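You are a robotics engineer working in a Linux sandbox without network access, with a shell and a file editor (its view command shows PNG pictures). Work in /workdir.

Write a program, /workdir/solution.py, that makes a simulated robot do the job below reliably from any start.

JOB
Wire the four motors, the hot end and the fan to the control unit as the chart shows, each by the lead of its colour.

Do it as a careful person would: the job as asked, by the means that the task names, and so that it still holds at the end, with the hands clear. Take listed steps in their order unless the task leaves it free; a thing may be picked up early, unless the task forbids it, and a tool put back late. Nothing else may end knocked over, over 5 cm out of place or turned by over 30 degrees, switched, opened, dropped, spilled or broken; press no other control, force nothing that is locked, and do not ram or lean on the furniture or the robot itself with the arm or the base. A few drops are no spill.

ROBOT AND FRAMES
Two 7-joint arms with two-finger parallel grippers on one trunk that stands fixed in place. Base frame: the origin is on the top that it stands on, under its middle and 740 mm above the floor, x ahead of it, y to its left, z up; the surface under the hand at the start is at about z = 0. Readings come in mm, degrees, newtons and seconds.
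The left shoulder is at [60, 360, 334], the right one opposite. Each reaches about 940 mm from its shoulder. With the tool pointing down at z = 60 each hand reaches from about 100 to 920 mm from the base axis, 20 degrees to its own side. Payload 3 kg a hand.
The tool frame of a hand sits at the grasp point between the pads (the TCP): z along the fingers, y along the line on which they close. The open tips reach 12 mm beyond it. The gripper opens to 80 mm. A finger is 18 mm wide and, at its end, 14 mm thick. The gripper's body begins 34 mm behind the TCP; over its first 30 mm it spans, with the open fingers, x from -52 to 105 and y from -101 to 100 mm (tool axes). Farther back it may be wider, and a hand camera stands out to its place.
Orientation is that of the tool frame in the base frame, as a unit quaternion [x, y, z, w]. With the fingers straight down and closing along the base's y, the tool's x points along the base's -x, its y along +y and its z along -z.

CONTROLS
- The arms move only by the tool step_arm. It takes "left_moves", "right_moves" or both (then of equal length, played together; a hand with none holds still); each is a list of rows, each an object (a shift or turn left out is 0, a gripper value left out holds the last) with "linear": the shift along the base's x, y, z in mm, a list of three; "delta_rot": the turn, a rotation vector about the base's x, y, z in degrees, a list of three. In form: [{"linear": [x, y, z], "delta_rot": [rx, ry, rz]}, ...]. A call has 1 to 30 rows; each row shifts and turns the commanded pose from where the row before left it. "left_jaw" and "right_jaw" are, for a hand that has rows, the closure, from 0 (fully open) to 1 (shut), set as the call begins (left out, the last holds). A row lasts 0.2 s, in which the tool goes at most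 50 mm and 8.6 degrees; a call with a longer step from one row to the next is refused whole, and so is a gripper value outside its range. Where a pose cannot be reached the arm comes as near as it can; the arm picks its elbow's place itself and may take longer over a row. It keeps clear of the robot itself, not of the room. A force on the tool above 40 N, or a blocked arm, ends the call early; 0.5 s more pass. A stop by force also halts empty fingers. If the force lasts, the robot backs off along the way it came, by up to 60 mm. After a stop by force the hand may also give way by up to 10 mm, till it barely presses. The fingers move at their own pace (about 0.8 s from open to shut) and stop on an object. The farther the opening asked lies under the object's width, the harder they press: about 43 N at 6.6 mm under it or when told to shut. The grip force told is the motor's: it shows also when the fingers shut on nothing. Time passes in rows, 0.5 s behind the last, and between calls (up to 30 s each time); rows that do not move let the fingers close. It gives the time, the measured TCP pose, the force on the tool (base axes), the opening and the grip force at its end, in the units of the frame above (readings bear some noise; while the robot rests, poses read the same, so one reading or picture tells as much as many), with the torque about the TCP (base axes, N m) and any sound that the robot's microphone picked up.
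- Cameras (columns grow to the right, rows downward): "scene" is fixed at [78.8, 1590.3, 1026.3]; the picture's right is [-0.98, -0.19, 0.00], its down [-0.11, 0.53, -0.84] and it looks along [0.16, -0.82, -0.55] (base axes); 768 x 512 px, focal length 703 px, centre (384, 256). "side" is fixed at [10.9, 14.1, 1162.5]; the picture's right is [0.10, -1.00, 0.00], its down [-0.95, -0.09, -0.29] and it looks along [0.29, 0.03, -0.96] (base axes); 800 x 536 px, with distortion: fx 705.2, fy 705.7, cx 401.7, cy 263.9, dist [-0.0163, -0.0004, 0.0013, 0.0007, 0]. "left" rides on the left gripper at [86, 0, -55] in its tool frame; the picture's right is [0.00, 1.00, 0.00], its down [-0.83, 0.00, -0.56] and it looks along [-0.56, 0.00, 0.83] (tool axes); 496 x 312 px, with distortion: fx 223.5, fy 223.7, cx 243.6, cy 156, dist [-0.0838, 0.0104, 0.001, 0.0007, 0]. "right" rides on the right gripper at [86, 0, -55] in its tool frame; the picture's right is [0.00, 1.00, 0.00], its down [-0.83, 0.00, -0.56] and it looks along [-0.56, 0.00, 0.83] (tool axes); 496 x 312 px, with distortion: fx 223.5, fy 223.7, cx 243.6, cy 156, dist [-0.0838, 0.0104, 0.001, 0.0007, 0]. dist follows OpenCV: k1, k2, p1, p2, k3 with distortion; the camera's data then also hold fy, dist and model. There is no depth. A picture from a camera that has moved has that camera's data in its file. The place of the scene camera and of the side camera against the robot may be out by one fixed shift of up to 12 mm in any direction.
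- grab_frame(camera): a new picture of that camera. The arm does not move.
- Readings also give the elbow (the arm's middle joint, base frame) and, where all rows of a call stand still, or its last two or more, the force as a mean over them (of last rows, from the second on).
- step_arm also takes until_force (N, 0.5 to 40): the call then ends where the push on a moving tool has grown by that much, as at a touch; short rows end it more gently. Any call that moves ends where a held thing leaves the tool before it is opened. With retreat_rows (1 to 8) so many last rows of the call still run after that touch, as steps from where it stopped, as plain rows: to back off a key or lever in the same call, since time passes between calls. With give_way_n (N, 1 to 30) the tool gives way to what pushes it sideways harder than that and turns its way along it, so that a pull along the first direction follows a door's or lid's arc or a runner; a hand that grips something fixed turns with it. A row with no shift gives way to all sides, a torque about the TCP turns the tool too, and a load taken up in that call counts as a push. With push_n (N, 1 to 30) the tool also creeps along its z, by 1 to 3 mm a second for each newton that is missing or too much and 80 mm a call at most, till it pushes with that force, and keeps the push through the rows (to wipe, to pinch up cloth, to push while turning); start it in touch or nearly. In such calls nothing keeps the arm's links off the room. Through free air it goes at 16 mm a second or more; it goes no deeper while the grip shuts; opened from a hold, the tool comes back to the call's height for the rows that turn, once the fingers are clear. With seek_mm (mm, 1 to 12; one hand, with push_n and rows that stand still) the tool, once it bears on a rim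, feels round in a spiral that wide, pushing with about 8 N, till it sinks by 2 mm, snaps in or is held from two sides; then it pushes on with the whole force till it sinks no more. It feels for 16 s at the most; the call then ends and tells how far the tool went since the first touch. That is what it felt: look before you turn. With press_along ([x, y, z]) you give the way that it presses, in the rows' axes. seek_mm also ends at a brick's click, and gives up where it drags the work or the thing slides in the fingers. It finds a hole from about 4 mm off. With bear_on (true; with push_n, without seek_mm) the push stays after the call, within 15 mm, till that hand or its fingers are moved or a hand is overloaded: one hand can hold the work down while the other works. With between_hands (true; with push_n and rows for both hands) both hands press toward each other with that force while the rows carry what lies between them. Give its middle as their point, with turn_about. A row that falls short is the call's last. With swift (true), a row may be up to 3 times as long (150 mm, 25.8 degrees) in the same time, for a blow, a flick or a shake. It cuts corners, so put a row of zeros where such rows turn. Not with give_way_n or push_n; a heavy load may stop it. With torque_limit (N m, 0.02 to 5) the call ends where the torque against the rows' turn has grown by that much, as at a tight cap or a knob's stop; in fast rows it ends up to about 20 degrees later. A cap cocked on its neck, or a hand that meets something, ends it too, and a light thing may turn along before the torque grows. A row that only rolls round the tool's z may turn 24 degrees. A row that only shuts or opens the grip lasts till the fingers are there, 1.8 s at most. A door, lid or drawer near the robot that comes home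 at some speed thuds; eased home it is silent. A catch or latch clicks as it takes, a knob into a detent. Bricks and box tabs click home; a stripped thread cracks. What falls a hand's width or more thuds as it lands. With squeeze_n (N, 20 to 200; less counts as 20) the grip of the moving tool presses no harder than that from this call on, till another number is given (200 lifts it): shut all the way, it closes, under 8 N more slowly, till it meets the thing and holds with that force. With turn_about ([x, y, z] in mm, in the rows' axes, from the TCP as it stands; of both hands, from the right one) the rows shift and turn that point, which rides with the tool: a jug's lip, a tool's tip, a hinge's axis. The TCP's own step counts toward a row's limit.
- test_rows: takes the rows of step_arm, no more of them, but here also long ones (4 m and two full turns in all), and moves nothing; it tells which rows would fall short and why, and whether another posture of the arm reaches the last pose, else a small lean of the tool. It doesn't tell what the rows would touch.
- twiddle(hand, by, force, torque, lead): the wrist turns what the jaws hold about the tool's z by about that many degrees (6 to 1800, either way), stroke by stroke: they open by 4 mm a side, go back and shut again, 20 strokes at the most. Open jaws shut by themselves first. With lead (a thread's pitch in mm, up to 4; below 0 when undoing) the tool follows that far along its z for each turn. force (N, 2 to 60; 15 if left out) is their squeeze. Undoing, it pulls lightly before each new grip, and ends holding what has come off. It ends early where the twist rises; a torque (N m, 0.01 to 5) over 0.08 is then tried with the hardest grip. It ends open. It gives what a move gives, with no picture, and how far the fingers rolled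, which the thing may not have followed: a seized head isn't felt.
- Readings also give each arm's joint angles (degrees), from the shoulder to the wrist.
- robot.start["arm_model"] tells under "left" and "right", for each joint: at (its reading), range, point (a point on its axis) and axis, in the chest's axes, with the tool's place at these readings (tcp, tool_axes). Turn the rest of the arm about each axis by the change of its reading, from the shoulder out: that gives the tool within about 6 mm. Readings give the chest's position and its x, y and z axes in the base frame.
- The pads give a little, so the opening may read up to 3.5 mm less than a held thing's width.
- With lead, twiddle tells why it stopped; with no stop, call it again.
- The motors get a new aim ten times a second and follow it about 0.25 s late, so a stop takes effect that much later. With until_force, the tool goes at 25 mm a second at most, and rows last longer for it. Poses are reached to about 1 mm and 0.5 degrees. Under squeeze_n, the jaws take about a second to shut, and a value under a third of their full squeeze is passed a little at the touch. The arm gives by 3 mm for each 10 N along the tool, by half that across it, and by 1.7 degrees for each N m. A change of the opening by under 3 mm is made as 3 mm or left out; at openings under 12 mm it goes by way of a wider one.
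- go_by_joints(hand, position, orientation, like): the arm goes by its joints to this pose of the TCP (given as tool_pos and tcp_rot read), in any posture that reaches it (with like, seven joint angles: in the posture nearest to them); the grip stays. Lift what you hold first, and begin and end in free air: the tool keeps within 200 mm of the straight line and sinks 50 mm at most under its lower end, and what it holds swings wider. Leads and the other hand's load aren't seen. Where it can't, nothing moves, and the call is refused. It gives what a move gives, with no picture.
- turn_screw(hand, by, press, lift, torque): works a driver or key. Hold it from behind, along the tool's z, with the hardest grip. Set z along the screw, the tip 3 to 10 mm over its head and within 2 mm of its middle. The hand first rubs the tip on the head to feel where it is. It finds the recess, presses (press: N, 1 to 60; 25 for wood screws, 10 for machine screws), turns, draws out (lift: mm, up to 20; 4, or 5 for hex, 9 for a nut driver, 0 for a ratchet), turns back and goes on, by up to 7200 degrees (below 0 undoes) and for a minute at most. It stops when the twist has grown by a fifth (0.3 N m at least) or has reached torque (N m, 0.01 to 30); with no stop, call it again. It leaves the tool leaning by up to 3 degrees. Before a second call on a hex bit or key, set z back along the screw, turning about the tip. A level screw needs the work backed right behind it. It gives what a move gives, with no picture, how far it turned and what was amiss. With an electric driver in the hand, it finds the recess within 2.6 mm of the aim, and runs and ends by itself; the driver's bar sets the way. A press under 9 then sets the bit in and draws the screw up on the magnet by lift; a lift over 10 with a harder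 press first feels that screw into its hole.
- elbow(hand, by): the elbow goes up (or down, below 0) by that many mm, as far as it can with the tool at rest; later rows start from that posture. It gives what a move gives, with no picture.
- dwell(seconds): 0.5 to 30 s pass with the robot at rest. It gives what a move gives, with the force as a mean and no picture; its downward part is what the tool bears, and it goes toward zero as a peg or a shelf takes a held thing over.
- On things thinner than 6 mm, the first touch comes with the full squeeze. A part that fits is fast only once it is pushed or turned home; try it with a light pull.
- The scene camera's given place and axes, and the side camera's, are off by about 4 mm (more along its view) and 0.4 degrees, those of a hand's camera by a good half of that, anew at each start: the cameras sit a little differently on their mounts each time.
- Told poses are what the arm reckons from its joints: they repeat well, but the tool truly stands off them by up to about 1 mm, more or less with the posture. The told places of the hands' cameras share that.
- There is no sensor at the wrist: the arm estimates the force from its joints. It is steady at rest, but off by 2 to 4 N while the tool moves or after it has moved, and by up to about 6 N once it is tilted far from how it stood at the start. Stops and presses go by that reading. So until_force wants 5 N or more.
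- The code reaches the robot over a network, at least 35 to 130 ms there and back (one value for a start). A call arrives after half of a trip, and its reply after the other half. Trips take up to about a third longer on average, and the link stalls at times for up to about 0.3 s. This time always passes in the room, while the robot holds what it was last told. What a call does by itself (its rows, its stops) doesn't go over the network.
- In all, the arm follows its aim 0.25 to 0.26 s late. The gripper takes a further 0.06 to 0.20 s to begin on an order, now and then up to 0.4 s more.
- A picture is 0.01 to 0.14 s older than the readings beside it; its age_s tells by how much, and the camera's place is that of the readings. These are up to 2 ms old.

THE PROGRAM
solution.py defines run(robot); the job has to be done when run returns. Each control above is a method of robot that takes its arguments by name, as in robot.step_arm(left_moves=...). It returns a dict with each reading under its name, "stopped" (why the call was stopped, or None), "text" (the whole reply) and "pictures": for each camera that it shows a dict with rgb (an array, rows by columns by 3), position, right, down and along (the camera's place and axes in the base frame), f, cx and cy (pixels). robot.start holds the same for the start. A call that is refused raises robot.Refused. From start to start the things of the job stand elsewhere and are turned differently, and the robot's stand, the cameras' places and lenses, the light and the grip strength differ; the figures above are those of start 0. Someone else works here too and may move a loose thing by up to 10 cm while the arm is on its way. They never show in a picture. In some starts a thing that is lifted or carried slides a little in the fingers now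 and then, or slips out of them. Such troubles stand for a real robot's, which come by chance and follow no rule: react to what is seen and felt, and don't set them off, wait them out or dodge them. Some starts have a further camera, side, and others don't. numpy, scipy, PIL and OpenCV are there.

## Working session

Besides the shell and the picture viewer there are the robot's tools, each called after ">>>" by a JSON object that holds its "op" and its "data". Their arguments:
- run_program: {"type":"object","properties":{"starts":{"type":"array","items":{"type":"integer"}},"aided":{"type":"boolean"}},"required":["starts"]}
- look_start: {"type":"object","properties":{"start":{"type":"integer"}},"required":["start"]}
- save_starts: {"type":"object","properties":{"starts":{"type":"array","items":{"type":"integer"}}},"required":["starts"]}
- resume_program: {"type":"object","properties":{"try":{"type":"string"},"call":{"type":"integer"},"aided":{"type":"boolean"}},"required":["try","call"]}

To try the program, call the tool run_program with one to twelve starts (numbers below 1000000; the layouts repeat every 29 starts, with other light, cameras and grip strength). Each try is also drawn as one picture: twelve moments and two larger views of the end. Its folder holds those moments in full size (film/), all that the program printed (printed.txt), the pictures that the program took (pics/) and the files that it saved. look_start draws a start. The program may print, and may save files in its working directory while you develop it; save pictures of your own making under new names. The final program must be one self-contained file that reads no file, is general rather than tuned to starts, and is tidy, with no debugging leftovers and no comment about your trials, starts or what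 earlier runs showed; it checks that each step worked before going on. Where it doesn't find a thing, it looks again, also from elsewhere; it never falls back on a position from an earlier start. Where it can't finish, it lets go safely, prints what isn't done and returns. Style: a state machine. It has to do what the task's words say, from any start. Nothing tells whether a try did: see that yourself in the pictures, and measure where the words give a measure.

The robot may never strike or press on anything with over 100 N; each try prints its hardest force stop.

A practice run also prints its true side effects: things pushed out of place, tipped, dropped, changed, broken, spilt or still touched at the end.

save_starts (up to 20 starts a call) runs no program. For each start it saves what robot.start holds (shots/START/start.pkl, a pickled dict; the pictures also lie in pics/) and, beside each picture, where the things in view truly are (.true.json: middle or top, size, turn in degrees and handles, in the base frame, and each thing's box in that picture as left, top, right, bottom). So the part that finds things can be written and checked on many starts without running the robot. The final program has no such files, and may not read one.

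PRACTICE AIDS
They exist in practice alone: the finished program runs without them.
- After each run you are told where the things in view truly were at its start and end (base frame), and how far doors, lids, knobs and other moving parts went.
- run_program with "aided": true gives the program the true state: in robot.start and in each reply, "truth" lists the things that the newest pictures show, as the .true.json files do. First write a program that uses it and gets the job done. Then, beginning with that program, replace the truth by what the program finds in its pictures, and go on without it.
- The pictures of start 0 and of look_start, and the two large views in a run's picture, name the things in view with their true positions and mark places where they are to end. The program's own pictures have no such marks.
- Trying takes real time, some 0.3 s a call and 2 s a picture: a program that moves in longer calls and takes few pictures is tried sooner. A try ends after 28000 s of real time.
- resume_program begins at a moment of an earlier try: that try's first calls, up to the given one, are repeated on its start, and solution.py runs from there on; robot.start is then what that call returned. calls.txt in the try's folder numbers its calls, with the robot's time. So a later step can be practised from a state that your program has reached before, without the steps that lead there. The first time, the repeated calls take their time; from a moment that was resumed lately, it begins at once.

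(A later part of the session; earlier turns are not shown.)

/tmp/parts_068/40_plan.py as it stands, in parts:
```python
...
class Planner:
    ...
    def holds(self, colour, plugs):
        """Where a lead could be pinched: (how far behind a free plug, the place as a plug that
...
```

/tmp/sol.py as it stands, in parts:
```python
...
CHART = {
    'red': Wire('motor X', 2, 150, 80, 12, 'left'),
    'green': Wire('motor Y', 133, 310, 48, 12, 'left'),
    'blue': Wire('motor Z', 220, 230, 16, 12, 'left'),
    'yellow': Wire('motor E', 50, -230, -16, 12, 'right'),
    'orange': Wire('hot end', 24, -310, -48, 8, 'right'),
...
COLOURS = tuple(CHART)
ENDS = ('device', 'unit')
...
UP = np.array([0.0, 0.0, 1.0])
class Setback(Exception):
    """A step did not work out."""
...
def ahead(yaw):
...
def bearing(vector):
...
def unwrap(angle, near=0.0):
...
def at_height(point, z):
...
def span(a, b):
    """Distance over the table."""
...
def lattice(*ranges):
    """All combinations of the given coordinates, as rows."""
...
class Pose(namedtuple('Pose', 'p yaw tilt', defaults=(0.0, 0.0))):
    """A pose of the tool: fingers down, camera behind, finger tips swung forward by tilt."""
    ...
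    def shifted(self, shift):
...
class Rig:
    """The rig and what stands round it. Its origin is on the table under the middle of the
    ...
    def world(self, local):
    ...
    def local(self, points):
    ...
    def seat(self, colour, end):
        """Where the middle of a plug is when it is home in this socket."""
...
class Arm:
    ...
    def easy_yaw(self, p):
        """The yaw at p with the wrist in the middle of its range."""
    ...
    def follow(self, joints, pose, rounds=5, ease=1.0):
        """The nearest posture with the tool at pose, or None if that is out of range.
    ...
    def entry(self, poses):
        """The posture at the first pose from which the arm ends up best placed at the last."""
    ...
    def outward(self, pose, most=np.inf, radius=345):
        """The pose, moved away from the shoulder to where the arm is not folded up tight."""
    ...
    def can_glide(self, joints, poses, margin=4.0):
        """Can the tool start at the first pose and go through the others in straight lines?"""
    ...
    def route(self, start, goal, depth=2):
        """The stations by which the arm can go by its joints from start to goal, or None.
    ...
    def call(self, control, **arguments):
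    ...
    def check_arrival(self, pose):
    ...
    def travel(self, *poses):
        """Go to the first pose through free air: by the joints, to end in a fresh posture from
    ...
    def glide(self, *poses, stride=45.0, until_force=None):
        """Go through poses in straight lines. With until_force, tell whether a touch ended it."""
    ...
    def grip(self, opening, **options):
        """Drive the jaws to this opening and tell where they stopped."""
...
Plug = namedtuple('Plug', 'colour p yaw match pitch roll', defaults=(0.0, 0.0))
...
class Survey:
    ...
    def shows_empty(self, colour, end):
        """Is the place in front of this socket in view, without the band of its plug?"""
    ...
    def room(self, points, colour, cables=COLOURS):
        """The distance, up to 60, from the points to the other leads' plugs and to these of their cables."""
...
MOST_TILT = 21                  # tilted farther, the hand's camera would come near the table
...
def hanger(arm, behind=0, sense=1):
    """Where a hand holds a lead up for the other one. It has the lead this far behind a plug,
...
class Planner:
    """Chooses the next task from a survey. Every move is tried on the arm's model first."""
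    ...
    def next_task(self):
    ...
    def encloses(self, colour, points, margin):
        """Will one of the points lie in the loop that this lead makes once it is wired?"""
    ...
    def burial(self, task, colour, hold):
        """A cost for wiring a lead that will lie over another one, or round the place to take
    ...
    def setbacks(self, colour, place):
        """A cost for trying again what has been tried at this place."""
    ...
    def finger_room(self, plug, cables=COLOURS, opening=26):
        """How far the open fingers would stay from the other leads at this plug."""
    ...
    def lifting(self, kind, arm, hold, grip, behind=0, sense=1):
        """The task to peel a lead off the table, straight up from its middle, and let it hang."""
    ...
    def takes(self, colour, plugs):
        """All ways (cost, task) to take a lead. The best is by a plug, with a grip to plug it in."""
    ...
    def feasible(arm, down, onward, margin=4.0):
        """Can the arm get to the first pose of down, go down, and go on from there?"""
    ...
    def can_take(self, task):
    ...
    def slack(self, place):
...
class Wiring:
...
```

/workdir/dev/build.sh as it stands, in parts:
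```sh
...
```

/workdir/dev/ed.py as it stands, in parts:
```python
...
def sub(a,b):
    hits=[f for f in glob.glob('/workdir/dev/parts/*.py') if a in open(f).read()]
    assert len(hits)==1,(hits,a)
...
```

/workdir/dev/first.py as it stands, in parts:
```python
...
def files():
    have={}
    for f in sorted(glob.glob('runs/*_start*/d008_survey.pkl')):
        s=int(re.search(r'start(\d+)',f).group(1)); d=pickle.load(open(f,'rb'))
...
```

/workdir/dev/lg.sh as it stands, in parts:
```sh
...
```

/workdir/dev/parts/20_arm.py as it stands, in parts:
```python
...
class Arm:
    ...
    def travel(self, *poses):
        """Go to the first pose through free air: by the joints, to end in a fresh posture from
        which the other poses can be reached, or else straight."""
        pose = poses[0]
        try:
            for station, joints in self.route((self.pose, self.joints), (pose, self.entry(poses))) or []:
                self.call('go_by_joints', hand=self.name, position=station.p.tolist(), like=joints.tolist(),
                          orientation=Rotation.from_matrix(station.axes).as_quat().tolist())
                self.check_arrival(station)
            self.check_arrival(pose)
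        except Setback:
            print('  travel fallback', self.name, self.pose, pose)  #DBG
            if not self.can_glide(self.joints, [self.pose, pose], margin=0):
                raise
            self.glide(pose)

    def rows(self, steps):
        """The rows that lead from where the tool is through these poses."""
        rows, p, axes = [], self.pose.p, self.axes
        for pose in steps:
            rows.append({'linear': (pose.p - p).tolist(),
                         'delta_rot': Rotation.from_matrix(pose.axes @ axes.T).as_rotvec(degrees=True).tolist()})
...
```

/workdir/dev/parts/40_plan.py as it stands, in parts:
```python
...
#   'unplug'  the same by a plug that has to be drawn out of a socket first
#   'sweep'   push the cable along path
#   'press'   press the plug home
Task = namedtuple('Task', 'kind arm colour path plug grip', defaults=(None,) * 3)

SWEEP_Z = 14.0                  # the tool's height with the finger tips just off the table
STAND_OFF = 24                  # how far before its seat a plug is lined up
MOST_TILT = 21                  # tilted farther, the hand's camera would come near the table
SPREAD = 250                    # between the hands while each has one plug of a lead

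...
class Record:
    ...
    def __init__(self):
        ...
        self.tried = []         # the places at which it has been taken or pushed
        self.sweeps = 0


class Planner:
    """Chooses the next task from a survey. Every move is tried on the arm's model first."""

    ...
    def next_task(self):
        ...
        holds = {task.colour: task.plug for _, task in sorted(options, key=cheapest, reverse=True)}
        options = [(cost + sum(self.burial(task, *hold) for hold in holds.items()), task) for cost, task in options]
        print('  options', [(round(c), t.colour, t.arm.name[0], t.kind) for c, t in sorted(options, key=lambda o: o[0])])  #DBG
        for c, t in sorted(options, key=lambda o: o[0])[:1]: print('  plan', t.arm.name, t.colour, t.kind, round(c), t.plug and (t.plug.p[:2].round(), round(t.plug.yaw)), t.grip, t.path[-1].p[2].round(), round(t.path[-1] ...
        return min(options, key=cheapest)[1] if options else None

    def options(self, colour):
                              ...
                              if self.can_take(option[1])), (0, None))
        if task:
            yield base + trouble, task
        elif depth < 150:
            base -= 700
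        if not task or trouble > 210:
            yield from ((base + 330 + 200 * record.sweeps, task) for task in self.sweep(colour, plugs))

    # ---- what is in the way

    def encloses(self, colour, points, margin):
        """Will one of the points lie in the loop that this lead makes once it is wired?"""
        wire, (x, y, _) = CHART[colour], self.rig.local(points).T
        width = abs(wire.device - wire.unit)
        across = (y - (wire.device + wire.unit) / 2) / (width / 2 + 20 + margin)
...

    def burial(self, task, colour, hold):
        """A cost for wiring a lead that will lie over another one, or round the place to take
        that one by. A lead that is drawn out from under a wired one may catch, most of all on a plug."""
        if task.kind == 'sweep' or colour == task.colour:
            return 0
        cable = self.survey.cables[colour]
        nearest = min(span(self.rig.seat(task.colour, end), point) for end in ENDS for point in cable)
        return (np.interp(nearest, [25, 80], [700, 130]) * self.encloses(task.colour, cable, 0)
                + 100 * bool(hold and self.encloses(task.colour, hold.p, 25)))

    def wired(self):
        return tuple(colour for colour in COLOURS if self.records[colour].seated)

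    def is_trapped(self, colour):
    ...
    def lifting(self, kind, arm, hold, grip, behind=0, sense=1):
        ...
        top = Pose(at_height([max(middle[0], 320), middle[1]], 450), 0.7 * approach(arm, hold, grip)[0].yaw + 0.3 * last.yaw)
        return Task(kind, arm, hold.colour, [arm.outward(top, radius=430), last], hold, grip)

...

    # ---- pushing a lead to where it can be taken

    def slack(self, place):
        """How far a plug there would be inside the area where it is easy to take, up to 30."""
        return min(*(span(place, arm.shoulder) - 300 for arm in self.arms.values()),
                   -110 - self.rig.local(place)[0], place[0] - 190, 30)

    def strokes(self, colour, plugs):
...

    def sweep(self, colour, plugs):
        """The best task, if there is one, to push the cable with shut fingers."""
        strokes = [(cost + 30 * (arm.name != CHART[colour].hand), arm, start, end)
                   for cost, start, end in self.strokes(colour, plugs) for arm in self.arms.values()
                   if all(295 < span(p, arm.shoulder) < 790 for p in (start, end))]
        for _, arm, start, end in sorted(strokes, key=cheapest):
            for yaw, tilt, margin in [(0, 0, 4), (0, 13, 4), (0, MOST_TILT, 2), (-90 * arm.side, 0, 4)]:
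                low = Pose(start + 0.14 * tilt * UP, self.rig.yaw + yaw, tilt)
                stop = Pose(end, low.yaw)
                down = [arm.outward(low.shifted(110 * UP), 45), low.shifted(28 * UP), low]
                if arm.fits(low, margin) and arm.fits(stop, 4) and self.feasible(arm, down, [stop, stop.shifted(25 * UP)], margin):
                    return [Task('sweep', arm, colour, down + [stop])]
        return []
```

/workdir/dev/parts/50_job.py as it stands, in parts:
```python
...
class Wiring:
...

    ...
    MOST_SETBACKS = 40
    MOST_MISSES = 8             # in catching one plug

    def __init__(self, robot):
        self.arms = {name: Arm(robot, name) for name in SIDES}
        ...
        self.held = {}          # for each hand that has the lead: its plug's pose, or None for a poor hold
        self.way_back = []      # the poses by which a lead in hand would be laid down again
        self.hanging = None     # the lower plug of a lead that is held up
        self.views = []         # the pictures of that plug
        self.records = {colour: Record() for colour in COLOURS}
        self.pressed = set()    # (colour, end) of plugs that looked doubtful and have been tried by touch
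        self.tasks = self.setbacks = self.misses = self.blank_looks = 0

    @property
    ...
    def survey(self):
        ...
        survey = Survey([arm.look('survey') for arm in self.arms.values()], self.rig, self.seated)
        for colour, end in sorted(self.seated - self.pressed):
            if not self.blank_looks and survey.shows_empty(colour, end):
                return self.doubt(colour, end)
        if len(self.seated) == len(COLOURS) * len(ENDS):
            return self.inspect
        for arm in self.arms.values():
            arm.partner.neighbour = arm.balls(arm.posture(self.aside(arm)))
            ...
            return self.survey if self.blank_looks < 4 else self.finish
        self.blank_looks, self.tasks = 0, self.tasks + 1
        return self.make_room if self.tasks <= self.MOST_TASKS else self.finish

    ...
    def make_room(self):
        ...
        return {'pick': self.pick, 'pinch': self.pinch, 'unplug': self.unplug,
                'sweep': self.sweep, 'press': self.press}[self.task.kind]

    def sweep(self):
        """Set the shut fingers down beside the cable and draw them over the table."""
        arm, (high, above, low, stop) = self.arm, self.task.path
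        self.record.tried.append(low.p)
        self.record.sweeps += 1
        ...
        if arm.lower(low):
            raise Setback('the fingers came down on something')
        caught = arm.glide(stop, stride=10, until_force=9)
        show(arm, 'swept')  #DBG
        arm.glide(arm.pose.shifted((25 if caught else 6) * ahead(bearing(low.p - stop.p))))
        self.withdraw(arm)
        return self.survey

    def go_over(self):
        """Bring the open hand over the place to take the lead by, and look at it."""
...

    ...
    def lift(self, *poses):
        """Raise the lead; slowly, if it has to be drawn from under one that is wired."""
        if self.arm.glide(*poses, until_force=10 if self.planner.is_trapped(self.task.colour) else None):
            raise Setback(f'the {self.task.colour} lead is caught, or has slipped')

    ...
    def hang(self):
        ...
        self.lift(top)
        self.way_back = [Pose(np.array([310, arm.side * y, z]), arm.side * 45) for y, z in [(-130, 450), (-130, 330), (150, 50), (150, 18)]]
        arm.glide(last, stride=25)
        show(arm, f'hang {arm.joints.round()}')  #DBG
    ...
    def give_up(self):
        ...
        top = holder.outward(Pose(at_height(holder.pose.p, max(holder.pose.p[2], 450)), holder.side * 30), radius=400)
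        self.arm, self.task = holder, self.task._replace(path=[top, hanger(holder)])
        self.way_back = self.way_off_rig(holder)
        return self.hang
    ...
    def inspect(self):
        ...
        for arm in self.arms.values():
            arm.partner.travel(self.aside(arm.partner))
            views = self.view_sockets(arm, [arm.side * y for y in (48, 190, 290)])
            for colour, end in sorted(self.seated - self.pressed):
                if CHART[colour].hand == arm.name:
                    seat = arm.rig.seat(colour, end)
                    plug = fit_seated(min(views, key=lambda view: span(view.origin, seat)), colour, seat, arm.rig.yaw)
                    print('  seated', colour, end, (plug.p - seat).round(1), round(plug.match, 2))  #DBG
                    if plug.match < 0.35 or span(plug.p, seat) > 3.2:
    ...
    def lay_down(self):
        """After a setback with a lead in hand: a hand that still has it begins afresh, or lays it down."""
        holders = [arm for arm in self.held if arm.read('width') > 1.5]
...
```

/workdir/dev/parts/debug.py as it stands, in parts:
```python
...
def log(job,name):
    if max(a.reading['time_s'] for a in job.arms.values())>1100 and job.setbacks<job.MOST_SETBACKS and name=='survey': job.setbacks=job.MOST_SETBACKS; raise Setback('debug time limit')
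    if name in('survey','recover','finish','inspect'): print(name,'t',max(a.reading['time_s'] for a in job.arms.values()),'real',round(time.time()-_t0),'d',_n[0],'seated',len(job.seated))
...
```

```bash
cd /workdir; grep -B3 "was blocked\|near the other" runs/070_start*/log.txt | cut -c1-220; ls runs/072_start695/film; grep -n "" runs/072_start695/calls.txt | awk -F'[: ]' '$3>470 && $3<500' | head -30 | tr '\n' ';'; dev/lg.sh 072_start695 "^survey"
```

```text
runs/070_start511/log.txt-  near [1.2 5.7 1.6] [-21.   0.  -0.] 0.63
runs/070_start511/log.txt-    caught [ 373.2 -165.3  337.1] 53.1 -89.9 F [0.4, 3.5, 0.3] w 14.8  
runs/070_start511/log.txt-  held left [  3.3  -0.4 -10.9] [-0.7 -0.4 -1.4] [ 0.2 -1.2] 0.69 14.8
runs/070_start511/log.txt:Setback: the right arm did not arrive: stopped in row 8 (right hand): the arm was blocked (forearm on something outside); the commanded pose is now the measured one
--
runs/070_start511/log.txt-    caught [ 375.6 -169.   339.3] 53.1 -58.3 F [0.0, 0.7, -0.5] w 15.1  
runs/070_start511/log.txt-  held left [ 6.   0.2 -7.3] [2.  0.2 2.2] [-0.6  8. ] 0.46 15.1
runs/070_start511/log.txt-  held right [  5.6  -0.3 -12.1] [-0.1  0.1 -0.3] [-0.6 -9.6] 0.7 15.1
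runs/070_start511/log.txt:Setback: the right arm did not arrive: stopped in row 6 (right hand): the arm was blocked (forearm on something outside); the commanded pose is now the measured one
--
runs/070_start511/log.txt-    caught [ 380.8 -168.1  339.1] 72.2 -60.0 F [1.4, 1.2, -0.8] w 15.1  
runs/070_start511/log.txt-  held left [ 5.4 -0.1 -8. ] [ 1.4 -0.1  1.5] [2.9 3.9] 0.57 15.1
runs/070_start511/log.txt-  held right [  8.9  -0.2 -10.8] [ 0.4 -0.2  0.4] [  0.4 -25.8] 0.56 15.1
runs/070_start511/log.txt:Setback: the right arm did not arrive: stopped in row 6 (right hand): the arm was blocked; the commanded pose is now the measured one
--
runs/070_start572/log.txt-    caught [ 372.4 -165.3  339.2] 67.9 -56.4 F [-1.7, 0.6, -0.6] w 15.2  
runs/070_start572/log.txt-  held left [ 5.4 -0.7 -7.8] [ 1.4 -0.7  1.7] [-1.1  3. ] 0.67 15.2
runs/070_start572/log.txt-  held right [ 4.2 -0.8 -9.1] [ 0.1 -0.9  0.3] [-1.2 -0. ] 0.71 15.2
runs/070_start572/log.txt:Setback: the right arm did not arrive: stopped in row 6 (right hand): the arm was blocked (forearm on something outside); the commanded pose is now the measured one
00_0s.png
01_22s.png
02_59s.png
03_93s.png
04_123s.png
05_175s.png
06_221s.png
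07_309s.png
08_383s.png
09_477s.png
10_660s.png
11_713s.png
270:270 470.2 s step_arm;271:271 471.8 s go_by_joints;272:272 473.2 s step_arm;273:273 474.4 s step_arm;274:274 474.5 s grab_frame;275:275 475.5 s step_arm;276:276 477.0 s step_arm;277:277 477.8 s step_arm;278:278 479.0 s step_arm;279:279 479.0 s grab_frame;280:280 480.5 s step_arm;281:281 481.5 s step_arm;282:282 482.4 s step_arm;283:283 483.4 s step_arm;284:284 485.4 s go_by_joints;285:285 499.9 s step_arm;survey t 33.3 real 25 d 8 seated 0
survey t 54.4 real 57 d 10 seated 0
survey t 145.7 real 203 d 21 seated 2
survey t 219.2 real 308 d 32 seated 4
survey t 292.6 real 419 d 43 seated 6
survey t 370.3 real 545 d 54 seated 8
survey t 570.4 real 882 d 76 seated 10
survey t 680.9 real 1060 d 90 seated 12
```

```bash
cd /workdir; dev/lg.sh 072_start5 "  seated [a-z]" 100; python - <<'E'
import sys; sys.path.insert(0,'dev')
from data import *
for d in data('072','*',5):
    if d['tag'] in('survey','rig') and d['hand']=='left':
        print(d['file'][-15:],[(t['centre'],t.get('yaw')) for t in things(d) if t['name']=='red plug'])
E
```

```text
  seated blue device [ 0.   0.  -1.5] 0.56
  seated blue unit [-1.  -0.  -1.5] 0.63
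  seated green device [-1.  -0.5 -0.5] 0.54
  seated green unit [-0.5 -0.  -1.5] 0.59
  seated red device [-1.   0.5 -0.5] 0.6
  seated red unit [-1.  -0.5 -1.5] 0.58
  seated orange device [-1.   0.5 -0.5] 0.63
  seated orange unit [-1.5  0.  -0.5] 0.59
  seated purple device [-1.  -0.5 -0.5] 0.53
  seated purple unit [-0.5  0.  -1.5] 0.59
  seated yellow device [-1.   0.5 -0.5] 0.59
  seated yellow unit [-1.   0.  -1.5] 0.55
t5/d004_rig.pkl [([189.0, -102.0, 6.0], 171.0), ([245.0, 260.0, 6.0], -9.0)]
t5/d005_rig.pkl [([189.0, -102.0, 6.0], 171.0), ([245.0, 260.0, 6.0], -9.0)]
d008_survey.pkl [([189.0, -102.0, 6.0], 171.0), ([245.0, 260.0, 6.0], -9.0)]
d019_survey.pkl [([189.0, -102.0, 6.0], 171.0), ([245.0, 260.0, 6.0], -9.0)]
d030_survey.pkl [([189.0, -102.0, 6.0], 171.0), ([245.0, 260.0, 6.0], -9.0)]
d041_survey.pkl [([454.0, 90.0, 36.0], -90.0), ([453.0, 20.0, 37.0], -90.0)]
d052_survey.pkl [([454.0, 90.0, 36.0], -90.0), ([453.0, 20.0, 37.0], -90.0)]
d063_survey.pkl [([454.0, 90.0, 36.0], -90.0), ([453.0, 20.0, 37.0], -90.0)]
d066_survey.pkl [([454.0, 90.0, 36.0], -90.0), ([453.0, 20.0, 37.0], -90.0)]
d116_survey.pkl [([454.0, 90.0, 36.0], -91.0), ([453.0, 20.0, 37.0], -89.0)]
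d120_survey.pkl [([454.0, 90.0, 36.0], -91.0), ([453.0, 20.0, 37.0], -89.0)]
d140_survey.pkl [([454.0, 90.0, 36.0], -91.0), ([452.0, 20.0, 37.0], -88.0)]
t5/d142_rig.pkl [([454.0, 90.0, 36.0], -91.0), ([452.0, 20.0, 37.0], -88.0)]
t5/d143_rig.pkl [([454.0, 90.0, 36.0], -91.0), ([452.0, 20.0, 37.0], -88.0)]
t5/d144_rig.pkl [([454.0, 90.0, 36.0], -91.0), ([452.0, 20.0, 37.0], -88.0)]
```

```bash
cd /workdir; cp -r dev/parts dev/parts_072; cat > /tmp/e.py <<'E'
import sys; sys.path.insert(0,'/workdir/dev')
from ed import sub
# ---- planner
sub('''#   'sweep'   push the cable along path
#   'press'   press the plug home
Task = namedtuple('Task', 'kind arm colour path plug grip', defaults=(None,) * 3)
''','''#   'sweep'   push the cable along path
#   'drag'    press on a plug and draw it along path
#   'press'   press the plug home
# A lead that is lifted, but not to wire it, is laid down out of the way.
Task = namedtuple('Task', 'kind arm colour path plug grip to_wire', defaults=(None, None, None, False))
''')
sub('''SPREAD = 250  ''','''SPREAD = 265  ''')
sub('''        self.sweeps = 0

''','''        self.sweeps = 0
        self.shelved = False    # has it been laid out of the way?
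        self.tugged = False     # has another lead been drawn out from under it, close to a plug?

''')
sub('''        options = [(cost + sum(self.burial(task, *hold) for hold in holds.items()), task) for cost, task in options]
''','''        options = [(cost + task.to_wire * sum(self.burial(task.colour, other, holds.get(other)) for other in self.loose()), task)
                   for cost, task in options]
''')
sub('''t.arm.name[0], t.kind) for''','''t.arm.name[0], t.kind + '_' * (not t.to_wire)) for''')
sub('''t.colour, t.kind, round(c), t.plug and''','''t.colour, t.kind + '_' * (not t.to_wire), round(c), t.plug and''')
sub('''        if task:
            yield base + trouble, task
        elif depth < 150:
            base -= 700
        if not task or trouble > 210:
            yield from ((base + 330 + 200 * record.sweeps, task) for task in self.sweep(colour, plugs))
''','''        if task:
            yield base + trouble, task
            if not record.shelved and any(self.burial(other, colour) > 420 for other in self.loose()):
                yield base + trouble + 420, task._replace(to_wire=False)
        elif depth < 150:
            base -= 700
        if not task or trouble > 210:
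            push = self.pushing('sweep', colour, self.strokes(colour, plugs))
            if not task and not push:
                push = self.pushing('drag', colour, self.drags(plugs))
            if push:
                yield base + 330 + 200 * record.sweeps, push
''')
sub('''    def burial(self, task, colour, hold):''','''    def burial(self, upper, lower, hold=None):''')
sub('''        if task.kind == 'sweep' or colour == task.colour:
            return 0
        cable = self.survey.cables[colour]
        nearest = min(span(self.rig.seat(task.colour, end), point) for end in ENDS for point in cable)
        return (np.interp(nearest, [25, 80], [700, 130]) * self.encloses(task.colour, cable, 0)
                + 100 * bool(hold and self.encloses(task.colour, hold.p, 25)))

    def wired(self):
        return tuple(colour for colour in COLOURS if self.records[colour].seated)
''','''        cable = self.survey.cables[lower]
        if upper == lower or not len(cable):
            return 0
        nearest = min(np.hypot(*(cable - self.rig.seat(upper, end))[:, :2].T).min() for end in ENDS)
        return (np.interp(nearest, [25, 80], [700, 130]) * self.encloses(upper, cable, 0)
                + 100 * bool(hold and self.encloses(upper, hold.p, 25)))

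    def wired(self):
        return tuple(colour for colour in COLOURS if self.records[colour].seated)

    def loose(self):
        return tuple(colour for colour in COLOURS if not self.records[colour].seated)
''')
sub('''[arm.outward(top, radius=430), last], hold, grip)''','''[arm.outward(top, radius=430), last], hold, grip, True)''')
sub('''    # ---- pushing a lead to where it can be taken
''','''    def lane(self, task):
        """The way to lay a hanging lead down where it has most room, beyond the wiring's loops."""
        arm, sense, ways = task.arm, int(np.sign(task.path[-1].yaw * task.arm.side)), []
        for depth, y in lattice([155, 185, 215, 245], range(0, 201, 50)):
            first, last = [np.array([self.rig.origin[0] - depth, arm.side * y, 0]) for y in (y, y - 280)][::sense]
            cost = (max(200 - depth, 0) - min(self.survey.room(last, task.colour), 45)
                    - min(self.survey.room(np.linspace(first, last, 25), task.colour), 20))
            ways.append((cost, [Pose(at_height(p, z), -90 * arm.side)
                                for p, z in [(first, 480), (first, 330), (last, 50), (last, 18)]]))
        for _, way in sorted(ways, key=cheapest):
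            if self.feasible(arm, way, []):
                return way
        raise Setback(f'there is no place to lay the {task.colour} lead down')

    # ---- pushing a lead to where it can be taken
''')
sub('''    def sweep(self, colour, plugs):
        """The best task, if there is one, to push the cable with shut fingers."""
        strokes = [(cost + 30 * (arm.name != CHART[colour].hand), arm, start, end)
                   for cost, start, end in self.strokes(colour, plugs) for arm in self.arms.values()
''','''    def drags(self, plugs):
        """Strokes (cost, from, to) on top of a plug, for a lead that the fingers cannot get behind."""
        seats = [self.rig.seat(colour, end) for colour in self.wired() for end in ENDS]
        for plug, yaw in product(plugs, range(0, 360, 30)):
            start = at_height(plug.p, DRAG_Z)
            line = np.linspace(start, start + 55 * ahead(yaw), 6)
            if plug.match > 0.22 and all(span(seat, point) > 40 for seat in seats for point in line):
                yield self.setbacks(plug.colour, start) - self.slack(line[-1]) - self.survey.room(line, plug.colour), start, line[-1]

    def pushing(self, kind, colour, strokes):
        """The task for the best of these strokes that can be made with shut fingers, or None."""
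        strokes = [(cost + 30 * (arm.name != CHART[colour].hand), arm, start, end)
                   for cost, start, end in strokes for arm in self.arms.values()
''')
sub('''(0, MOST_TILT, 2), (-90 * arm.side, 0, 4)]:''','''(0, MOST_TILT, 2), (-35 * arm.side, 0, 4), (-90 * arm.side, 0, 4)]:''')
sub('''                    return [Task('sweep', arm, colour, down + [stop])]
        return []''','''                    return Task(kind, arm, colour, down + [stop])
        return None''')
sub('''STAND_OFF = 24 ''','''DRAG_Z = 23.0                   # the same with the finger tips on a plug
STAND_OFF = 24 ''')
# ---- job
sub('''        self.way_back = []      # the poses by which a lead in hand would be laid down again
''','''        self.way_back = []      # the poses by which a lead in hand would be laid down again, unless it hangs
''')
sub('''        self.tasks = self.setbacks = self.misses = self.blank_looks = 0
''','''        self.tasks = self.setbacks = self.misses = self.hand_overs = self.blank_looks = 0
''')
sub('''    MOST_MISSES = 8             # in catching one plug
''','''    MOST_MISSES = 8             # in catching one plug
    MOST_HAND_OVERS = 4         # of one lead, before it is laid down again
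''')
sub('''        for colour, end in sorted(self.seated - self.pressed):
            if not self.blank_looks and survey.shows_empty(colour, end):
                return self.doubt(colour, end)
        if len(self.seated) == len(COLOURS) * len(ENDS):
            return self.inspect
''','''        complete = len(self.seated) == len(COLOURS) * len(ENDS)
        for colour, end in sorted(self.seated - self.pressed):
            if not self.blank_looks and survey.shows_empty(colour, end) or complete and self.records[colour].tugged:
                return self.doubt(colour, end)
        if complete:
            return self.inspect
''')
sub('''        self.blank_looks, self.tasks = 0, self.tasks + 1
''','''        self.blank_looks, self.hand_overs, self.tasks = 0, 0, self.tasks + 1
''')
sub('''                'sweep': self.sweep, 'press': self.press}[self.task.kind]

    def sweep(self):
        """Set the shut fingers down beside the cable and draw them over the table."""
        arm, (high, above, low, stop) = self.arm, self.task.path
''','''                'sweep': self.sweep, 'drag': self.drag, 'press': self.press}[self.task.kind]

    def set_down(self):
        """Bring the shut fingers down to where a stroke begins."""
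        arm, (high, above, low, stop) = self.arm, self.task.path
''')
sub('''            raise Setback('the fingers came down on something')
        caught = ''','''            raise Setback('the fingers came down on something')

    def sweep(self):
        """Set the shut fingers down beside the cable and draw them over the table."""
        arm, (_, _, low, stop) = self.arm, self.task.path
        self.set_down()
        caught = ''')
sub('''    def go_over(self):''','''    def drag(self):
        """Set the shut fingers on the plug, press lightly and draw it along."""
        arm, stop = self.arm, self.task.path[-1]
        self.set_down()
        arm.glide(arm.pose.shifted(-3 * UP))
        show(arm, 'pressing')  #DBG
        arm.glide(arm.pose.shifted(at_height(stop.p - arm.pose.p, 0)), stride=5, until_force=15)
        show(arm, 'dragged')  #DBG
        self.withdraw(arm)
        return self.survey

    def go_over(self):''')
sub('''        if self.arm.glide(*poses, until_force=10''','''        for other in self.planner.wired():
            self.records[other].tugged |= self.planner.burial(other, self.task.colour) > 420
        if self.arm.glide(*poses, until_force=10''')
sub('''        self.way_back = [Pose(np.array([310, arm.side * y, z]), arm.side * 45) for y, z in [(-130, 450), (-130, 330), (150, 50), (150, 18)]]
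''','''        self.way_back = []
        if not self.task.to_wire:
            self.record.shelved = True
            return self.lay_down
''')
sub('''        self.arm, self.task = holder, self.task._replace(path=[top, hanger(holder)])
''','''        self.arm, self.hand_overs = holder, self.hand_overs + 1
        self.task = self.task._replace(arm=holder, path=[top, hanger(holder)], to_wire=self.hand_overs <= self.MOST_HAND_OVERS)
''')
sub('''        """After a setback with a lead in hand: a hand that still has it begins afresh, or lays it down."""''',
'''        """Lay down a lead that is in one hand. If both hands had it, one of them begins afresh."""''')
sub('''            arm.partner.travel(self.aside(arm.partner))
            arm.glide(*self.way_back[:-1], stride=30)
''','''            arm.partner.travel(self.aside(arm.partner))
            if not self.way_back:
                self.way_back = self.planner.lane(self.task._replace(arm=arm))
                print('  lane', self.way_back[0].p, self.way_back[-1].p)  #DBG
                arm.travel(*self.way_back)
            arm.glide(*self.way_back[:-1], stride=30)
''')
# ---- travel
sub('''        """Go to the first pose through free air: by the joints, to end in a fresh posture from
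        which the other poses can be reached, or else straight."""
        pose = poses[0]
        try:
            for station, joints in self.route((self.pose, self.joints), (pose, self.entry(poses))) or []:
                self.call('go_by_joints', hand=self.name, position=station.p.tolist(), like=joints.tolist(),
                          orientation=Rotation.from_matrix(station.axes).as_quat().tolist())
                self.check_arrival(station)
            self.check_arrival(pose)
        except Setback:
            print('  travel fallback', self.name, self.pose, pose)  #DBG
            if not self.can_glide(self.joints, [self.pose, pose], margin=0):
                raise
            self.glide(pose)
''','''        """Go to the first pose through free air: by the joints, to end in a fresh posture from
        which the other poses can be reached; or else straight, or by turning the wrist alone."""
        pose = poses[0]
        try:
            self.swing(pose, self.entry(poses))
        except Setback:
            print('  travel fallback', self.name, self.pose, pose)  #DBG
            if self.can_glide(self.joints, [self.pose, pose], margin=0):
                self.glide(pose)
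            else:
                wrist = self.side * (pose.yaw - self.pose.yaw) * np.eye(7)[6]
                self.swing(pose, self.follow(self.joints + wrist, pose, rounds=20))

    def swing(self, pose, posture):
        for station, joints in self.route((self.pose, self.joints), (pose, posture)) or []:
            self.call('go_by_joints', hand=self.name, position=station.p.tolist(), like=joints.tolist(),
                      orientation=Rotation.from_matrix(station.axes).as_quat().tolist())
            self.check_arrival(station)
        self.check_arrival(pose)
''')
E
python /tmp/e.py; sed -i "s/for f in sorted(glob.glob('runs\/\*_start\*\/d008_survey.pkl')):/for f in sorted(glob.glob('runs\/*_start*\/d008_survey.pkl')):\n        if not glob.glob(f[:-15]+'d000_first.pkl'): continue/" dev/first.py
cat > dev/t_order.py <<'E'
# the planner's order on every layout, if nothing is disturbed
import sys,io,contextlib; sys.path.insert(0,'dev')
from first import *
from multiprocessing import Pool
def loop(rig,c):
    w=S.CHART[c]; width=abs(w.device-w.unit); a=np.linspace(0,np.pi,120)
    return rig.world(np.c_[-10-(176-0.27*width)*np.sin(a)**0.7,(w.device+w.unit)/2+width/2*np.cos(a),0*a+5])
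def one(item):
    s,f=item; job,sv=setup(f); out=[]; wired=[]
    for k in range(12):
        if len(wired)==6: break
        sv.obstacles={}; P=S.Planner(sv,job.arms,job.records)
        with contextlib.redirect_stdout(io.StringIO()): t=P.next_task()
        if t is None: out.append('NONE'); break
        c=sv.cables[t.colour]
        D=min([np.linalg.norm((c-job.rig.seat(w,e))[:,:2],axis=1).min() for w in wired for e in S.ENDS]+[999])
        out.append(f'{t.colour}'+('' if t.kind=='pick' else f':{t.kind}')+(f'[{D:.0f}]' if D<80 else ''))
        if t.kind in('sweep','drag'):
            d=(t.path[-1].p-t.path[-2].p)*[1,1,0]; sv.cables[t.colour]=c+0.8*d; sv.plugs[t.colour]=[p._replace(p=p.p+0.8*d) for p in sv.plugs[t.colour]]; job.records[t.colour].sweeps+=1
        elif not t.to_wire:
            w=P.lane(t); a,b=S.at_height(w[0].p,3),S.at_height(w[-1].p,5.5); out[-1]+=f'>({a[0]:.0f},{a[1]:.0f}..{b[1]:.0f})'
            sv.cables[t.colour]=np.linspace(a,b,150); sv.plugs[t.colour]=[S.Plug(t.colour,b,S.bearing(b-a),0.5)]; job.records[t.colour].shelved=True; sv.breaks[t.colour]=0
        else:
            wired.append(t.colour); job.records[t.colour].seated|=set(S.ENDS); sv.plugs[t.colour]=[]; sv.cables[t.colour]=loop(job.rig,t.colour)
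    return f'{s}: '+' '.join(out)
F=files()
if len(sys.argv)>1: F={s:F[s] for s in eval(f'[{sys.argv[1]}]')}
with Pool(2) as P: print('\n'.join(P.map(one,F.items())))
E
time python dev/t_order.py 2>&1 | tail -40
```

```text
0: red>(279,100..-180) blue:pinch green red orange:pinch>(249,-50..230) purple:pinch orange yellow
1: blue:sweep green:pinch blue red orange yellow[48] purple
2: green:sweep yellow orange purple blue green red:sweep red
3: purple:sweep yellow:pinch blue green:pinch purple red orange:sweep orange:pinch
4: purple:pinch yellow orange green blue[68] red:pinch
5: green blue red purple:pinch[40] orange yellow
6: blue:sweep green blue:pinch red orange purple yellow
7: purple:pinch orange yellow green>(250,50..-230) blue[54] green red:pinch
8: blue red green purple:pinch[78] orange yellow:pinch
9: orange:pinch purple:pinch[79] yellow blue[44] green[66] red
10: red blue:pinch[53] green orange:pinch>(249,-50..230) purple:pinch orange yellow
11: orange:pinch>(249,-100..180) yellow purple:pinch[66] orange blue:pinch[33] green red:pinch
12: green:sweep blue green purple:pinch orange yellow:pinch red:sweep red
13: blue purple green yellow red orange:pinch
14: orange:sweep blue:sweep green red[68] blue orange purple:pinch[58] yellow
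15: orange:sweep blue orange red green purple:pinch yellow:pinch
16: blue:sweep orange:pinch purple yellow red blue green:pinch
17: green purple blue[63] orange red yellow
18: orange:pinch yellow purple blue green[78] red
19: purple blue yellow green orange red
20: green:sweep blue:pinch green red purple:pinch yellow orange
21: green orange blue:pinch red purple:pinch yellow
22: blue>(281,0..-280) green red blue:pinch purple:pinch>(251,-50..230) orange:pinch purple yellow:pinch
23: orange purple red[52]>(281,-100..180) yellow blue:pinch[71] red green
24: purple:sweep red:sweep blue orange purple red green yellow
25: yellow>(280,-0..280) purple>(250,-50..230) orange purple yellow:pinch blue green[53] red
26: yellow:pinch purple:sweep orange purple:pinch blue>(249,50..-230) green blue red:pinch
27: purple:pinch orange yellow blue:pinch[75] green[75] red:sweep red
28: green:sweep blue orange yellow green red purple:pinch
real	1m27.416s
user	2m36.809s
sys	0m7.817s
```

```bash
cd /workdir; sed -i 's/>1100 and/>1500 and/' dev/parts/debug.py; python dev/mkresume.py 072 9 "{(c,e) for c,e in ALL if c!='blue'}" && dev/build.sh dev/exp_resume.py
```

```text
1736 solution.py
```

>>> {"op": "resume_program", "data": {"try": "072_start9", "call": 298, "aided": true}}

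```text
start 9: the program ran to its end; ended at 557 s after 18 calls; force stops 0; side effects: none; picture: runs/075_start9/film.png
truly, at the start (base frame, mm): red lead middle [212.0, 254.0, 3.0]; red plug middle [204.0, 71.0, 6.0], turned 178.0 degrees; red plug middle [219.0, 437.0, 6.0], turned -2.0 degrees; green lead middle [378.0, 390.0, 4.0]; green plug middle [407.0, 211.0, 6.0], turned -166.0 degrees; green plug middle [355.0, 570.0, 6.0], turned 9.0 degrees; blue lead middle [417.0, 299.0, 3.0]; blue plug middle [459.0, 121.0, 6.0], turned -167.0 degrees; blue plug middle [377.0, 477.0, 9.0], turned 10.0 degrees; yellow lead middle [179.0, -42.0, 3.0]; yellow plug middle [231.0, -217.0, 6.0], turned -163.0 degrees; yellow plug middle [127.0, 134.0, 6.0], turned 17.0 degrees; orange lead middle [414.0, -102.0, 3.0]; orange plug middle [418.0, -285.0, 6.0], turned -179.0 degrees; orange plug middle [411.0, 81.0, 6.0], turned 1.0 degrees; purple lead middle [328.0, -121.0, 3.0]
truly, at the end (base frame, mm): red lead middle [359.0, 202.0, 19.0]; red plug middle [454.0, 240.0, 36.0], turned -90.0 degrees; red plug middle [454.0, 170.0, 37.0], turned -90.0 degrees; green lead middle [388.0, 271.0, 20.0]; green plug middle [454.0, 138.0, 37.0], turned -90.0 degrees; green plug middle [454.0, 400.0, 36.0], turned -89.0 degrees; blue lead middle [411.0, 293.0, 3.0]; blue plug middle [455.0, 125.0, 6.0], turned -147.0 degrees; blue plug middle [458.0, 459.0, 6.0], turned -34.0 degrees; yellow lead middle [373.0, -32.0, 21.0]; yellow plug middle [454.0, 75.0, 36.0], turned -92.0 degrees; yellow plug middle [454.0, -140.0, 36.0], turned -91.0 degrees; orange lead middle [385.0, -87.0, 26.0]; orange plug middle [454.0, -220.0, 36.0], turned -91.0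 degrees; orange plug middle [454.0, 42.0, 37.0], turned -90.0 degrees; purple lead middle [362.0, -15.0, 18.0]
has model True
finish t 549.8 real 23 d 8 seated 10
Not done: blue lead at the motor Z, blue lead at the control unit
```

```bash
cd /workdir; dev/lg.sh 075_start9 . 170 | grep -v "  seated\|near\|held"
```

```text
has model True
survey t 535.0 real 1 d 0 seated 10
  options []
survey t 535.0 real 4 d 2 seated 10
  options []
survey t 539.8 real 10 d 4 seated 10
  options []
survey t 544.9 real 17 d 6 seated 10
  options []
finish t 549.8 real 23 d 8 seated 10
Not done: blue lead at the motor Z, blue lead at the control unit
```

```bash
cd /workdir; sed -i 's/(-35 \* arm.side, 0, 4)/(-30 * arm.side, 0, 2)/' dev/parts/40_plan.py; python - <<'E'
import sys; sys.path.insert(0,'dev')
from first import *
for n in (0,2,4,6):
    job,sv=setup(f'runs/075_start9/d{n:03d}_survey.pkl',[c for c in S.COLOURS if c!='blue'])
    P=S.Planner(sv,job.arms,job.records); print([(p.p,round(p.match,2)) for p in sv.plugs['blue']],len(list(P.drags(sv.plugs['blue'])))); t=P.next_task()
    if t: print(t.path[-2:])
E
```

```text
[(array([451.52, 123.74,   5.5 ]), 0.46), (array([458.45, 457.08,   5.5 ]), 0.33)] 9
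  options [(-234, 'blue', 'l', 'drag_')]
  plan left blue drag_ -234 None None 23.0 -30
[Pose(p=array([458.45, 457.08,  23.  ]), yaw=-30.027915758920646, tilt=0), Pose(p=array([403.45, 457.08,  23.  ]), yaw=-30.027915758920646, tilt=0.0)]
[(array([457.52, 458.54,   5.5 ]), 0.33)] 9
  options [(-234, 'blue', 'l', 'drag_')]
  plan left blue drag_ -234 None None 23.0 -30
[Pose(p=array([457.52, 458.54,  23.  ]), yaw=-30.027915758920646, tilt=0), Pose(p=array([402.52, 458.54,  23.  ]), yaw=-30.027915758920646, tilt=0.0)]
[(array([453.52, 123.44,   5.5 ]), 0.49), (array([457.52, 457.81,   5.5 ]), 0.33)] 9
  options [(-234, 'blue', 'l', 'drag_')]
  plan left blue drag_ -234 None None 23.0 -30
[Pose(p=array([457.52, 457.81,  23.  ]), yaw=-30.027915758920646, tilt=0), Pose(p=array([402.52, 457.81,  23.  ]), yaw=-30.027915758920646, tilt=0.0)]
[] 0
  options []
```

```bash
cd /workdir; dev/build.sh dev/exp_resume.py
```

```text
1736 solution.py
```

>>> {"op": "resume_program", "data": {"try": "072_start9", "call": 298, "aided": true}}

```text
start 9: the program ran to its end; ended at 600 s after 42 calls; force stops 1, the hardest at 42 N; side effects: none; picture: runs/076_start9/film.png
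truly, at the start (base frame, mm): red lead middle [212.0, 254.0, 3.0]; red plug middle [204.0, 71.0, 6.0], turned 178.0 degrees; red plug middle [219.0, 437.0, 6.0], turned -2.0 degrees; green lead middle [378.0, 390.0, 4.0]; green plug middle [407.0, 211.0, 6.0], turned -166.0 degrees; green plug middle [355.0, 570.0, 6.0], turned 9.0 degrees; blue lead middle [417.0, 299.0, 3.0]; blue plug middle [459.0, 121.0, 6.0], turned -167.0 degrees; blue plug middle [377.0, 477.0, 9.0], turned 10.0 degrees; yellow lead middle [179.0, -42.0, 3.0]; yellow plug middle [231.0, -217.0, 6.0], turned -163.0 degrees; yellow plug middle [127.0, 134.0, 6.0], turned 17.0 degrees; orange lead middle [414.0, -102.0, 3.0]; orange plug middle [418.0, -285.0, 6.0], turned -179.0 degrees; orange plug middle [411.0, 81.0, 6.0], turned 1.0 degrees; purple lead middle [328.0, -121.0, 3.0]
truly, at the end (base frame, mm): red lead middle [359.0, 202.0, 19.0]; red plug middle [454.0, 240.0, 36.0], turned -90.0 degrees; red plug middle [454.0, 170.0, 37.0], turned -90.0 degrees; green lead middle [388.0, 271.0, 20.0]; green plug middle [454.0, 138.0, 37.0], turned -90.0 degrees; green plug middle [454.0, 400.0, 36.0], turned -89.0 degrees; blue lead middle [381.0, 294.0, 3.0]; blue plug middle [453.0, 126.0, 6.0], turned -152.0 degrees; blue plug middle [337.0, 470.0, 6.0], turned 4.0 degrees; yellow lead middle [373.0, -32.0, 21.0]; yellow plug middle [454.0, 75.0, 36.0], turned -92.0 degrees; yellow plug middle [454.0, -140.0, 36.0], turned -91.0 degrees; orange lead middle [385.0, -87.0, 26.0]; orange plug middle [454.0, -220.0, 36.0], turned -91.0 degrees; orange plug middle [454.0, 42.0, 37.0], turned -90.0 degrees; purple lead middle [362.0, -15.0, 18.0]
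has model True
finish t 591.8 real 71 d 12 seated 10
Not done: blue lead at the motor Z, blue lead at the control unit
```

```bash
cd /workdir; dev/lg.sh 076_start9 . 170 | grep -v "  seated\|near\|held"
```

```text
has model True
survey t 535.0 real 1 d 0 seated 10
  options [(-234, 'blue', 'l', 'drag_')]
  plan left blue drag_ -234 None None 23.0 -30
  sweep [458.4 457.1  23. ] -30 0 [403.4 457.1  23. ]
    pressing [459.  456.4  23.2] -30.1 0.0 F [-3.4, -1.0, 10.3] w 0.0  
    dragged [405.1 458.1  23.2] -29.7 -0.0 F [-0.6, 1.1, 3.0] w 0.0 the force on the to 
survey t 551.4 real 26 d 2 seated 10
  options [(-30, 'blue', 'l', 'sweep_')]
  plan left blue sweep_ -30 None None 14.0 0
  sweep [434.4 433.9  15.8] 0 13 [349.4 434.   14. ]
    swept [349.1 433.1  14.8] 0.0 -0.0 F [1.1, 0.4, 0.9] w 0.0  
survey t 572.9 real 49 d 4 seated 10
  options []
survey t 576.9 real 54 d 6 seated 10
  options []
survey t 581.8 real 59 d 8 seated 10
  options []
survey t 586.7 real 65 d 10 seated 10
  options []
finish t 591.8 real 71 d 12 seated 10
Not done: blue lead at the motor Z, blue lead at the control unit
```

```bash
cd /workdir; cat > /tmp/e.py <<'E'
import sys; sys.path.insert(0,'/workdir/dev')
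from ed import sub
sub('''        return min(*(span(place, arm.shoulder) - 300 for arm in self.arms.values()),
                   -110 - self.rig.local(place)[0], place[0] - 190, 30)
''','''        x, y, _ = self.rig.local(place)
        return min(*(span(place, arm.shoulder) - 310 for arm in self.arms.values()),
                   max(-110 - x, abs(y) - 400), y - Rig.WALL - 60, place[0] - 190, 30)
''')
sub('''                   if all(295 < span(p, arm.shoulder) < 790 for p in (start, end))]
        for _, arm, start, end in sorted(strokes, key=cheapest):
            for yaw, tilt, margin in [(0, 0, 4), (0, 13, 4), (0, MOST_TILT, 2), (-30 * arm.side, 0, 2), (-90 * arm.side, 0, 4)]:
                low = Pose(start + 0.14 * tilt * UP, self.rig.yaw + yaw, tilt)
''','''                   if 240 < span(start, arm.shoulder) < 790 and 295 < span(end, arm.shoulder) < 790]
        for _, arm, start, end in sorted(strokes, key=cheapest):
            for yaw, tilt, margin in [(0, 0, 4), (0, 13, 4), (0, MOST_TILT, 2), (-30, 0, 2), (-90, 0, 4), (0, -22, 4)]:
                low = Pose(start + 0.14 * abs(tilt) * UP, self.rig.yaw + yaw * arm.side, tilt)
''')
E
python /tmp/e.py; python - <<'E'
import sys; sys.path.insert(0,'dev')
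from first import *
for n in (2,4,6,8):
    job,sv=setup(f'runs/076_start9/d{n:03d}_survey.pkl',[c for c in S.COLOURS if c!='blue'])
    P=S.Planner(sv,job.arms,job.records); print([(p.p,round(p.yaw),round(p.match,2)) for p in sv.plugs['blue']],len(list(P.drags(sv.plugs['blue'])))); t=P.next_task()
    if t: print(t.path[-2:])
E
python dev/svs.py "076:9:0,1,2" 1.6
```

```text
[(array([453.52, 123.84,   5.5 ]), -60, 0.47), (array([413.52, 464.54,   5.5 ]), 60, 0.22)] 10
  options [(-230, 'blue', 'l', 'sweep_')]
  plan left blue sweep_ -230 None None 14.0 0
[Pose(p=array([434.44, 433.93,  15.82]), yaw=-0.02791575892064475, tilt=13), Pose(p=array([349.44, 433.97,  14.  ]), yaw=-0.02791575892064475, tilt=0.0)]
[(array([449.52, 123.74,   5.5 ]), -60, 0.47), (array([336.27, 469.  ,   5.5 ]), 90, 0.27)] 12
  options [(-224, 'blue', 'l', 'sweep_')]
  plan left blue sweep_ -224 None None 14.0 0
[Pose(p=array([319.42, 391.99,  17.08]), yaw=-0.02791575892064475, tilt=-22), Pose(p=array([361.42, 391.97,  14.  ]), yaw=-0.02791575892064475, tilt=0.0)]
[(array([337.14, 469.21,   5.5 ]), 100, 0.31)] 12
  options [(-223, 'blue', 'l', 'sweep_')]
  plan left blue sweep_ -223 None None 14.0 0
[Pose(p=array([319.42, 391.99,  17.08]), yaw=-0.02791575892064475, tilt=-22), Pose(p=array([361.42, 391.97,  14.  ]), yaw=-0.02791575892064475, tilt=0.0)]
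[(array([451.52, 123.53,   5.5 ]), -60, 0.44), (array([336.27, 468.91,   5.5 ]), 90, 0.28)] 12
  options [(-224, 'blue', 'l', 'sweep_')]
  plan left blue sweep_ -224 None None 14.0 0
[Pose(p=array([319.42, 395.99,  17.08]), yaw=-0.02791575892064475, tilt=-22), Pose(p=array([361.42, 395.97,  14.  ]), yaw=-0.02791575892064475, tilt=0.0)]
```

View /workdir/view/a.png

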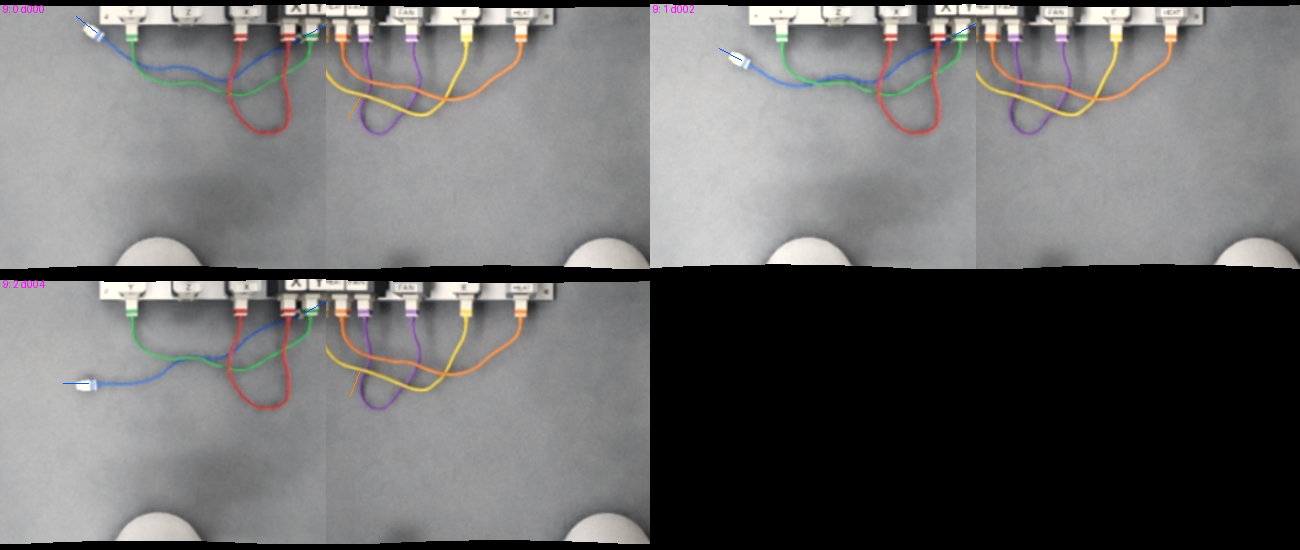

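```bash
cd /workdir; cat > /tmp/e.py <<'E'
import sys; sys.path.insert(0,'/workdir/dev')
from ed import sub
sub('''# A grip: how far behind and above the plug's middle the tool is, how far it is tilted, and the
# jaws' opening on the way down.
Grip = namedtuple('Grip', 'back above tilt opening', defaults=(26,))
''','''# A grip: how far behind and above the plug's middle the tool is, how far it is tilted, the
# jaws' opening on the way down, and how far they stand askew to the plug.
Grip = namedtuple('Grip', 'back above tilt opening slant', defaults=(26, 0))
''')
sub('''    yaw = unwrap(plug.yaw, arm.easy_yaw(plug.p))
''','''    yaw = unwrap(plug.yaw + grip.slant, arm.easy_yaw(plug.p))
''')
sub('''        trouble, task = next((option for option in sorted(self.takes(colour, plugs), key=cheapest)
                              if self.can_take(option[1])), (0, None))
        if task:
''','''        trouble, task = self.easiest(self.takes(colour, plugs))
        if not task:
            base -= 700 * (depth < 150)
            trouble, task = self.easiest(self.slanted_takes(colour, plugs))
        if task:
''')
sub('''        elif depth < 150:
            base -= 700
''','')
sub('''    @staticmethod
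    def feasible(''','''    def slanted_takes(self, colour, plugs):
        """Ways (cost, task) to pinch a plug to which the hand cannot stand square."""
        for plug, slant in product(plugs, (20, -20, 35, -35)):
            if self.finger_room(plug._replace(yaw=plug.yaw + slant), opening=40) > 3:
                for arm, sense in product(self.arms.values(), (1, -1)):
                    hold = plug._replace(yaw=plug.yaw + 90 - 90 * sense)
                    yield (350 + abs(slant) + self.setbacks(colour, plug.p),
                           self.lifting('pinch', arm, hold, Grip(0, 10.5, 0, 40, slant), 0, sense))

    def easiest(self, options):
        return next((option for option in sorted(options, key=cheapest) if self.can_take(option[1])), (0, None))

    @staticmethod
    def feasible(''')
E
python /tmp/e.py; python - <<'E'
import sys; sys.path.insert(0,'dev')
from first import *
for n in (0,2,4):
    job,sv=setup(f'runs/076_start9/d{n:03d}_survey.pkl',[c for c in S.COLOURS if c!='blue'])
    P=S.Planner(sv,job.arms,job.records); t=P.next_task()
E
dev/build.sh dev/exp_resume.py
```

```text
  options [(-234, 'blue', 'l', 'drag_')]
  plan left blue drag_ -234 None None 23.0 -30
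  options [(-230, 'blue', 'l', 'sweep_'), (-175, 'blue', 'l', 'pinch')]
  plan left blue sweep_ -230 None None 14.0 0
  options [(-224, 'blue', 'l', 'sweep_')]
  plan left blue sweep_ -224 None None 14.0 0
1749 solution.py
```

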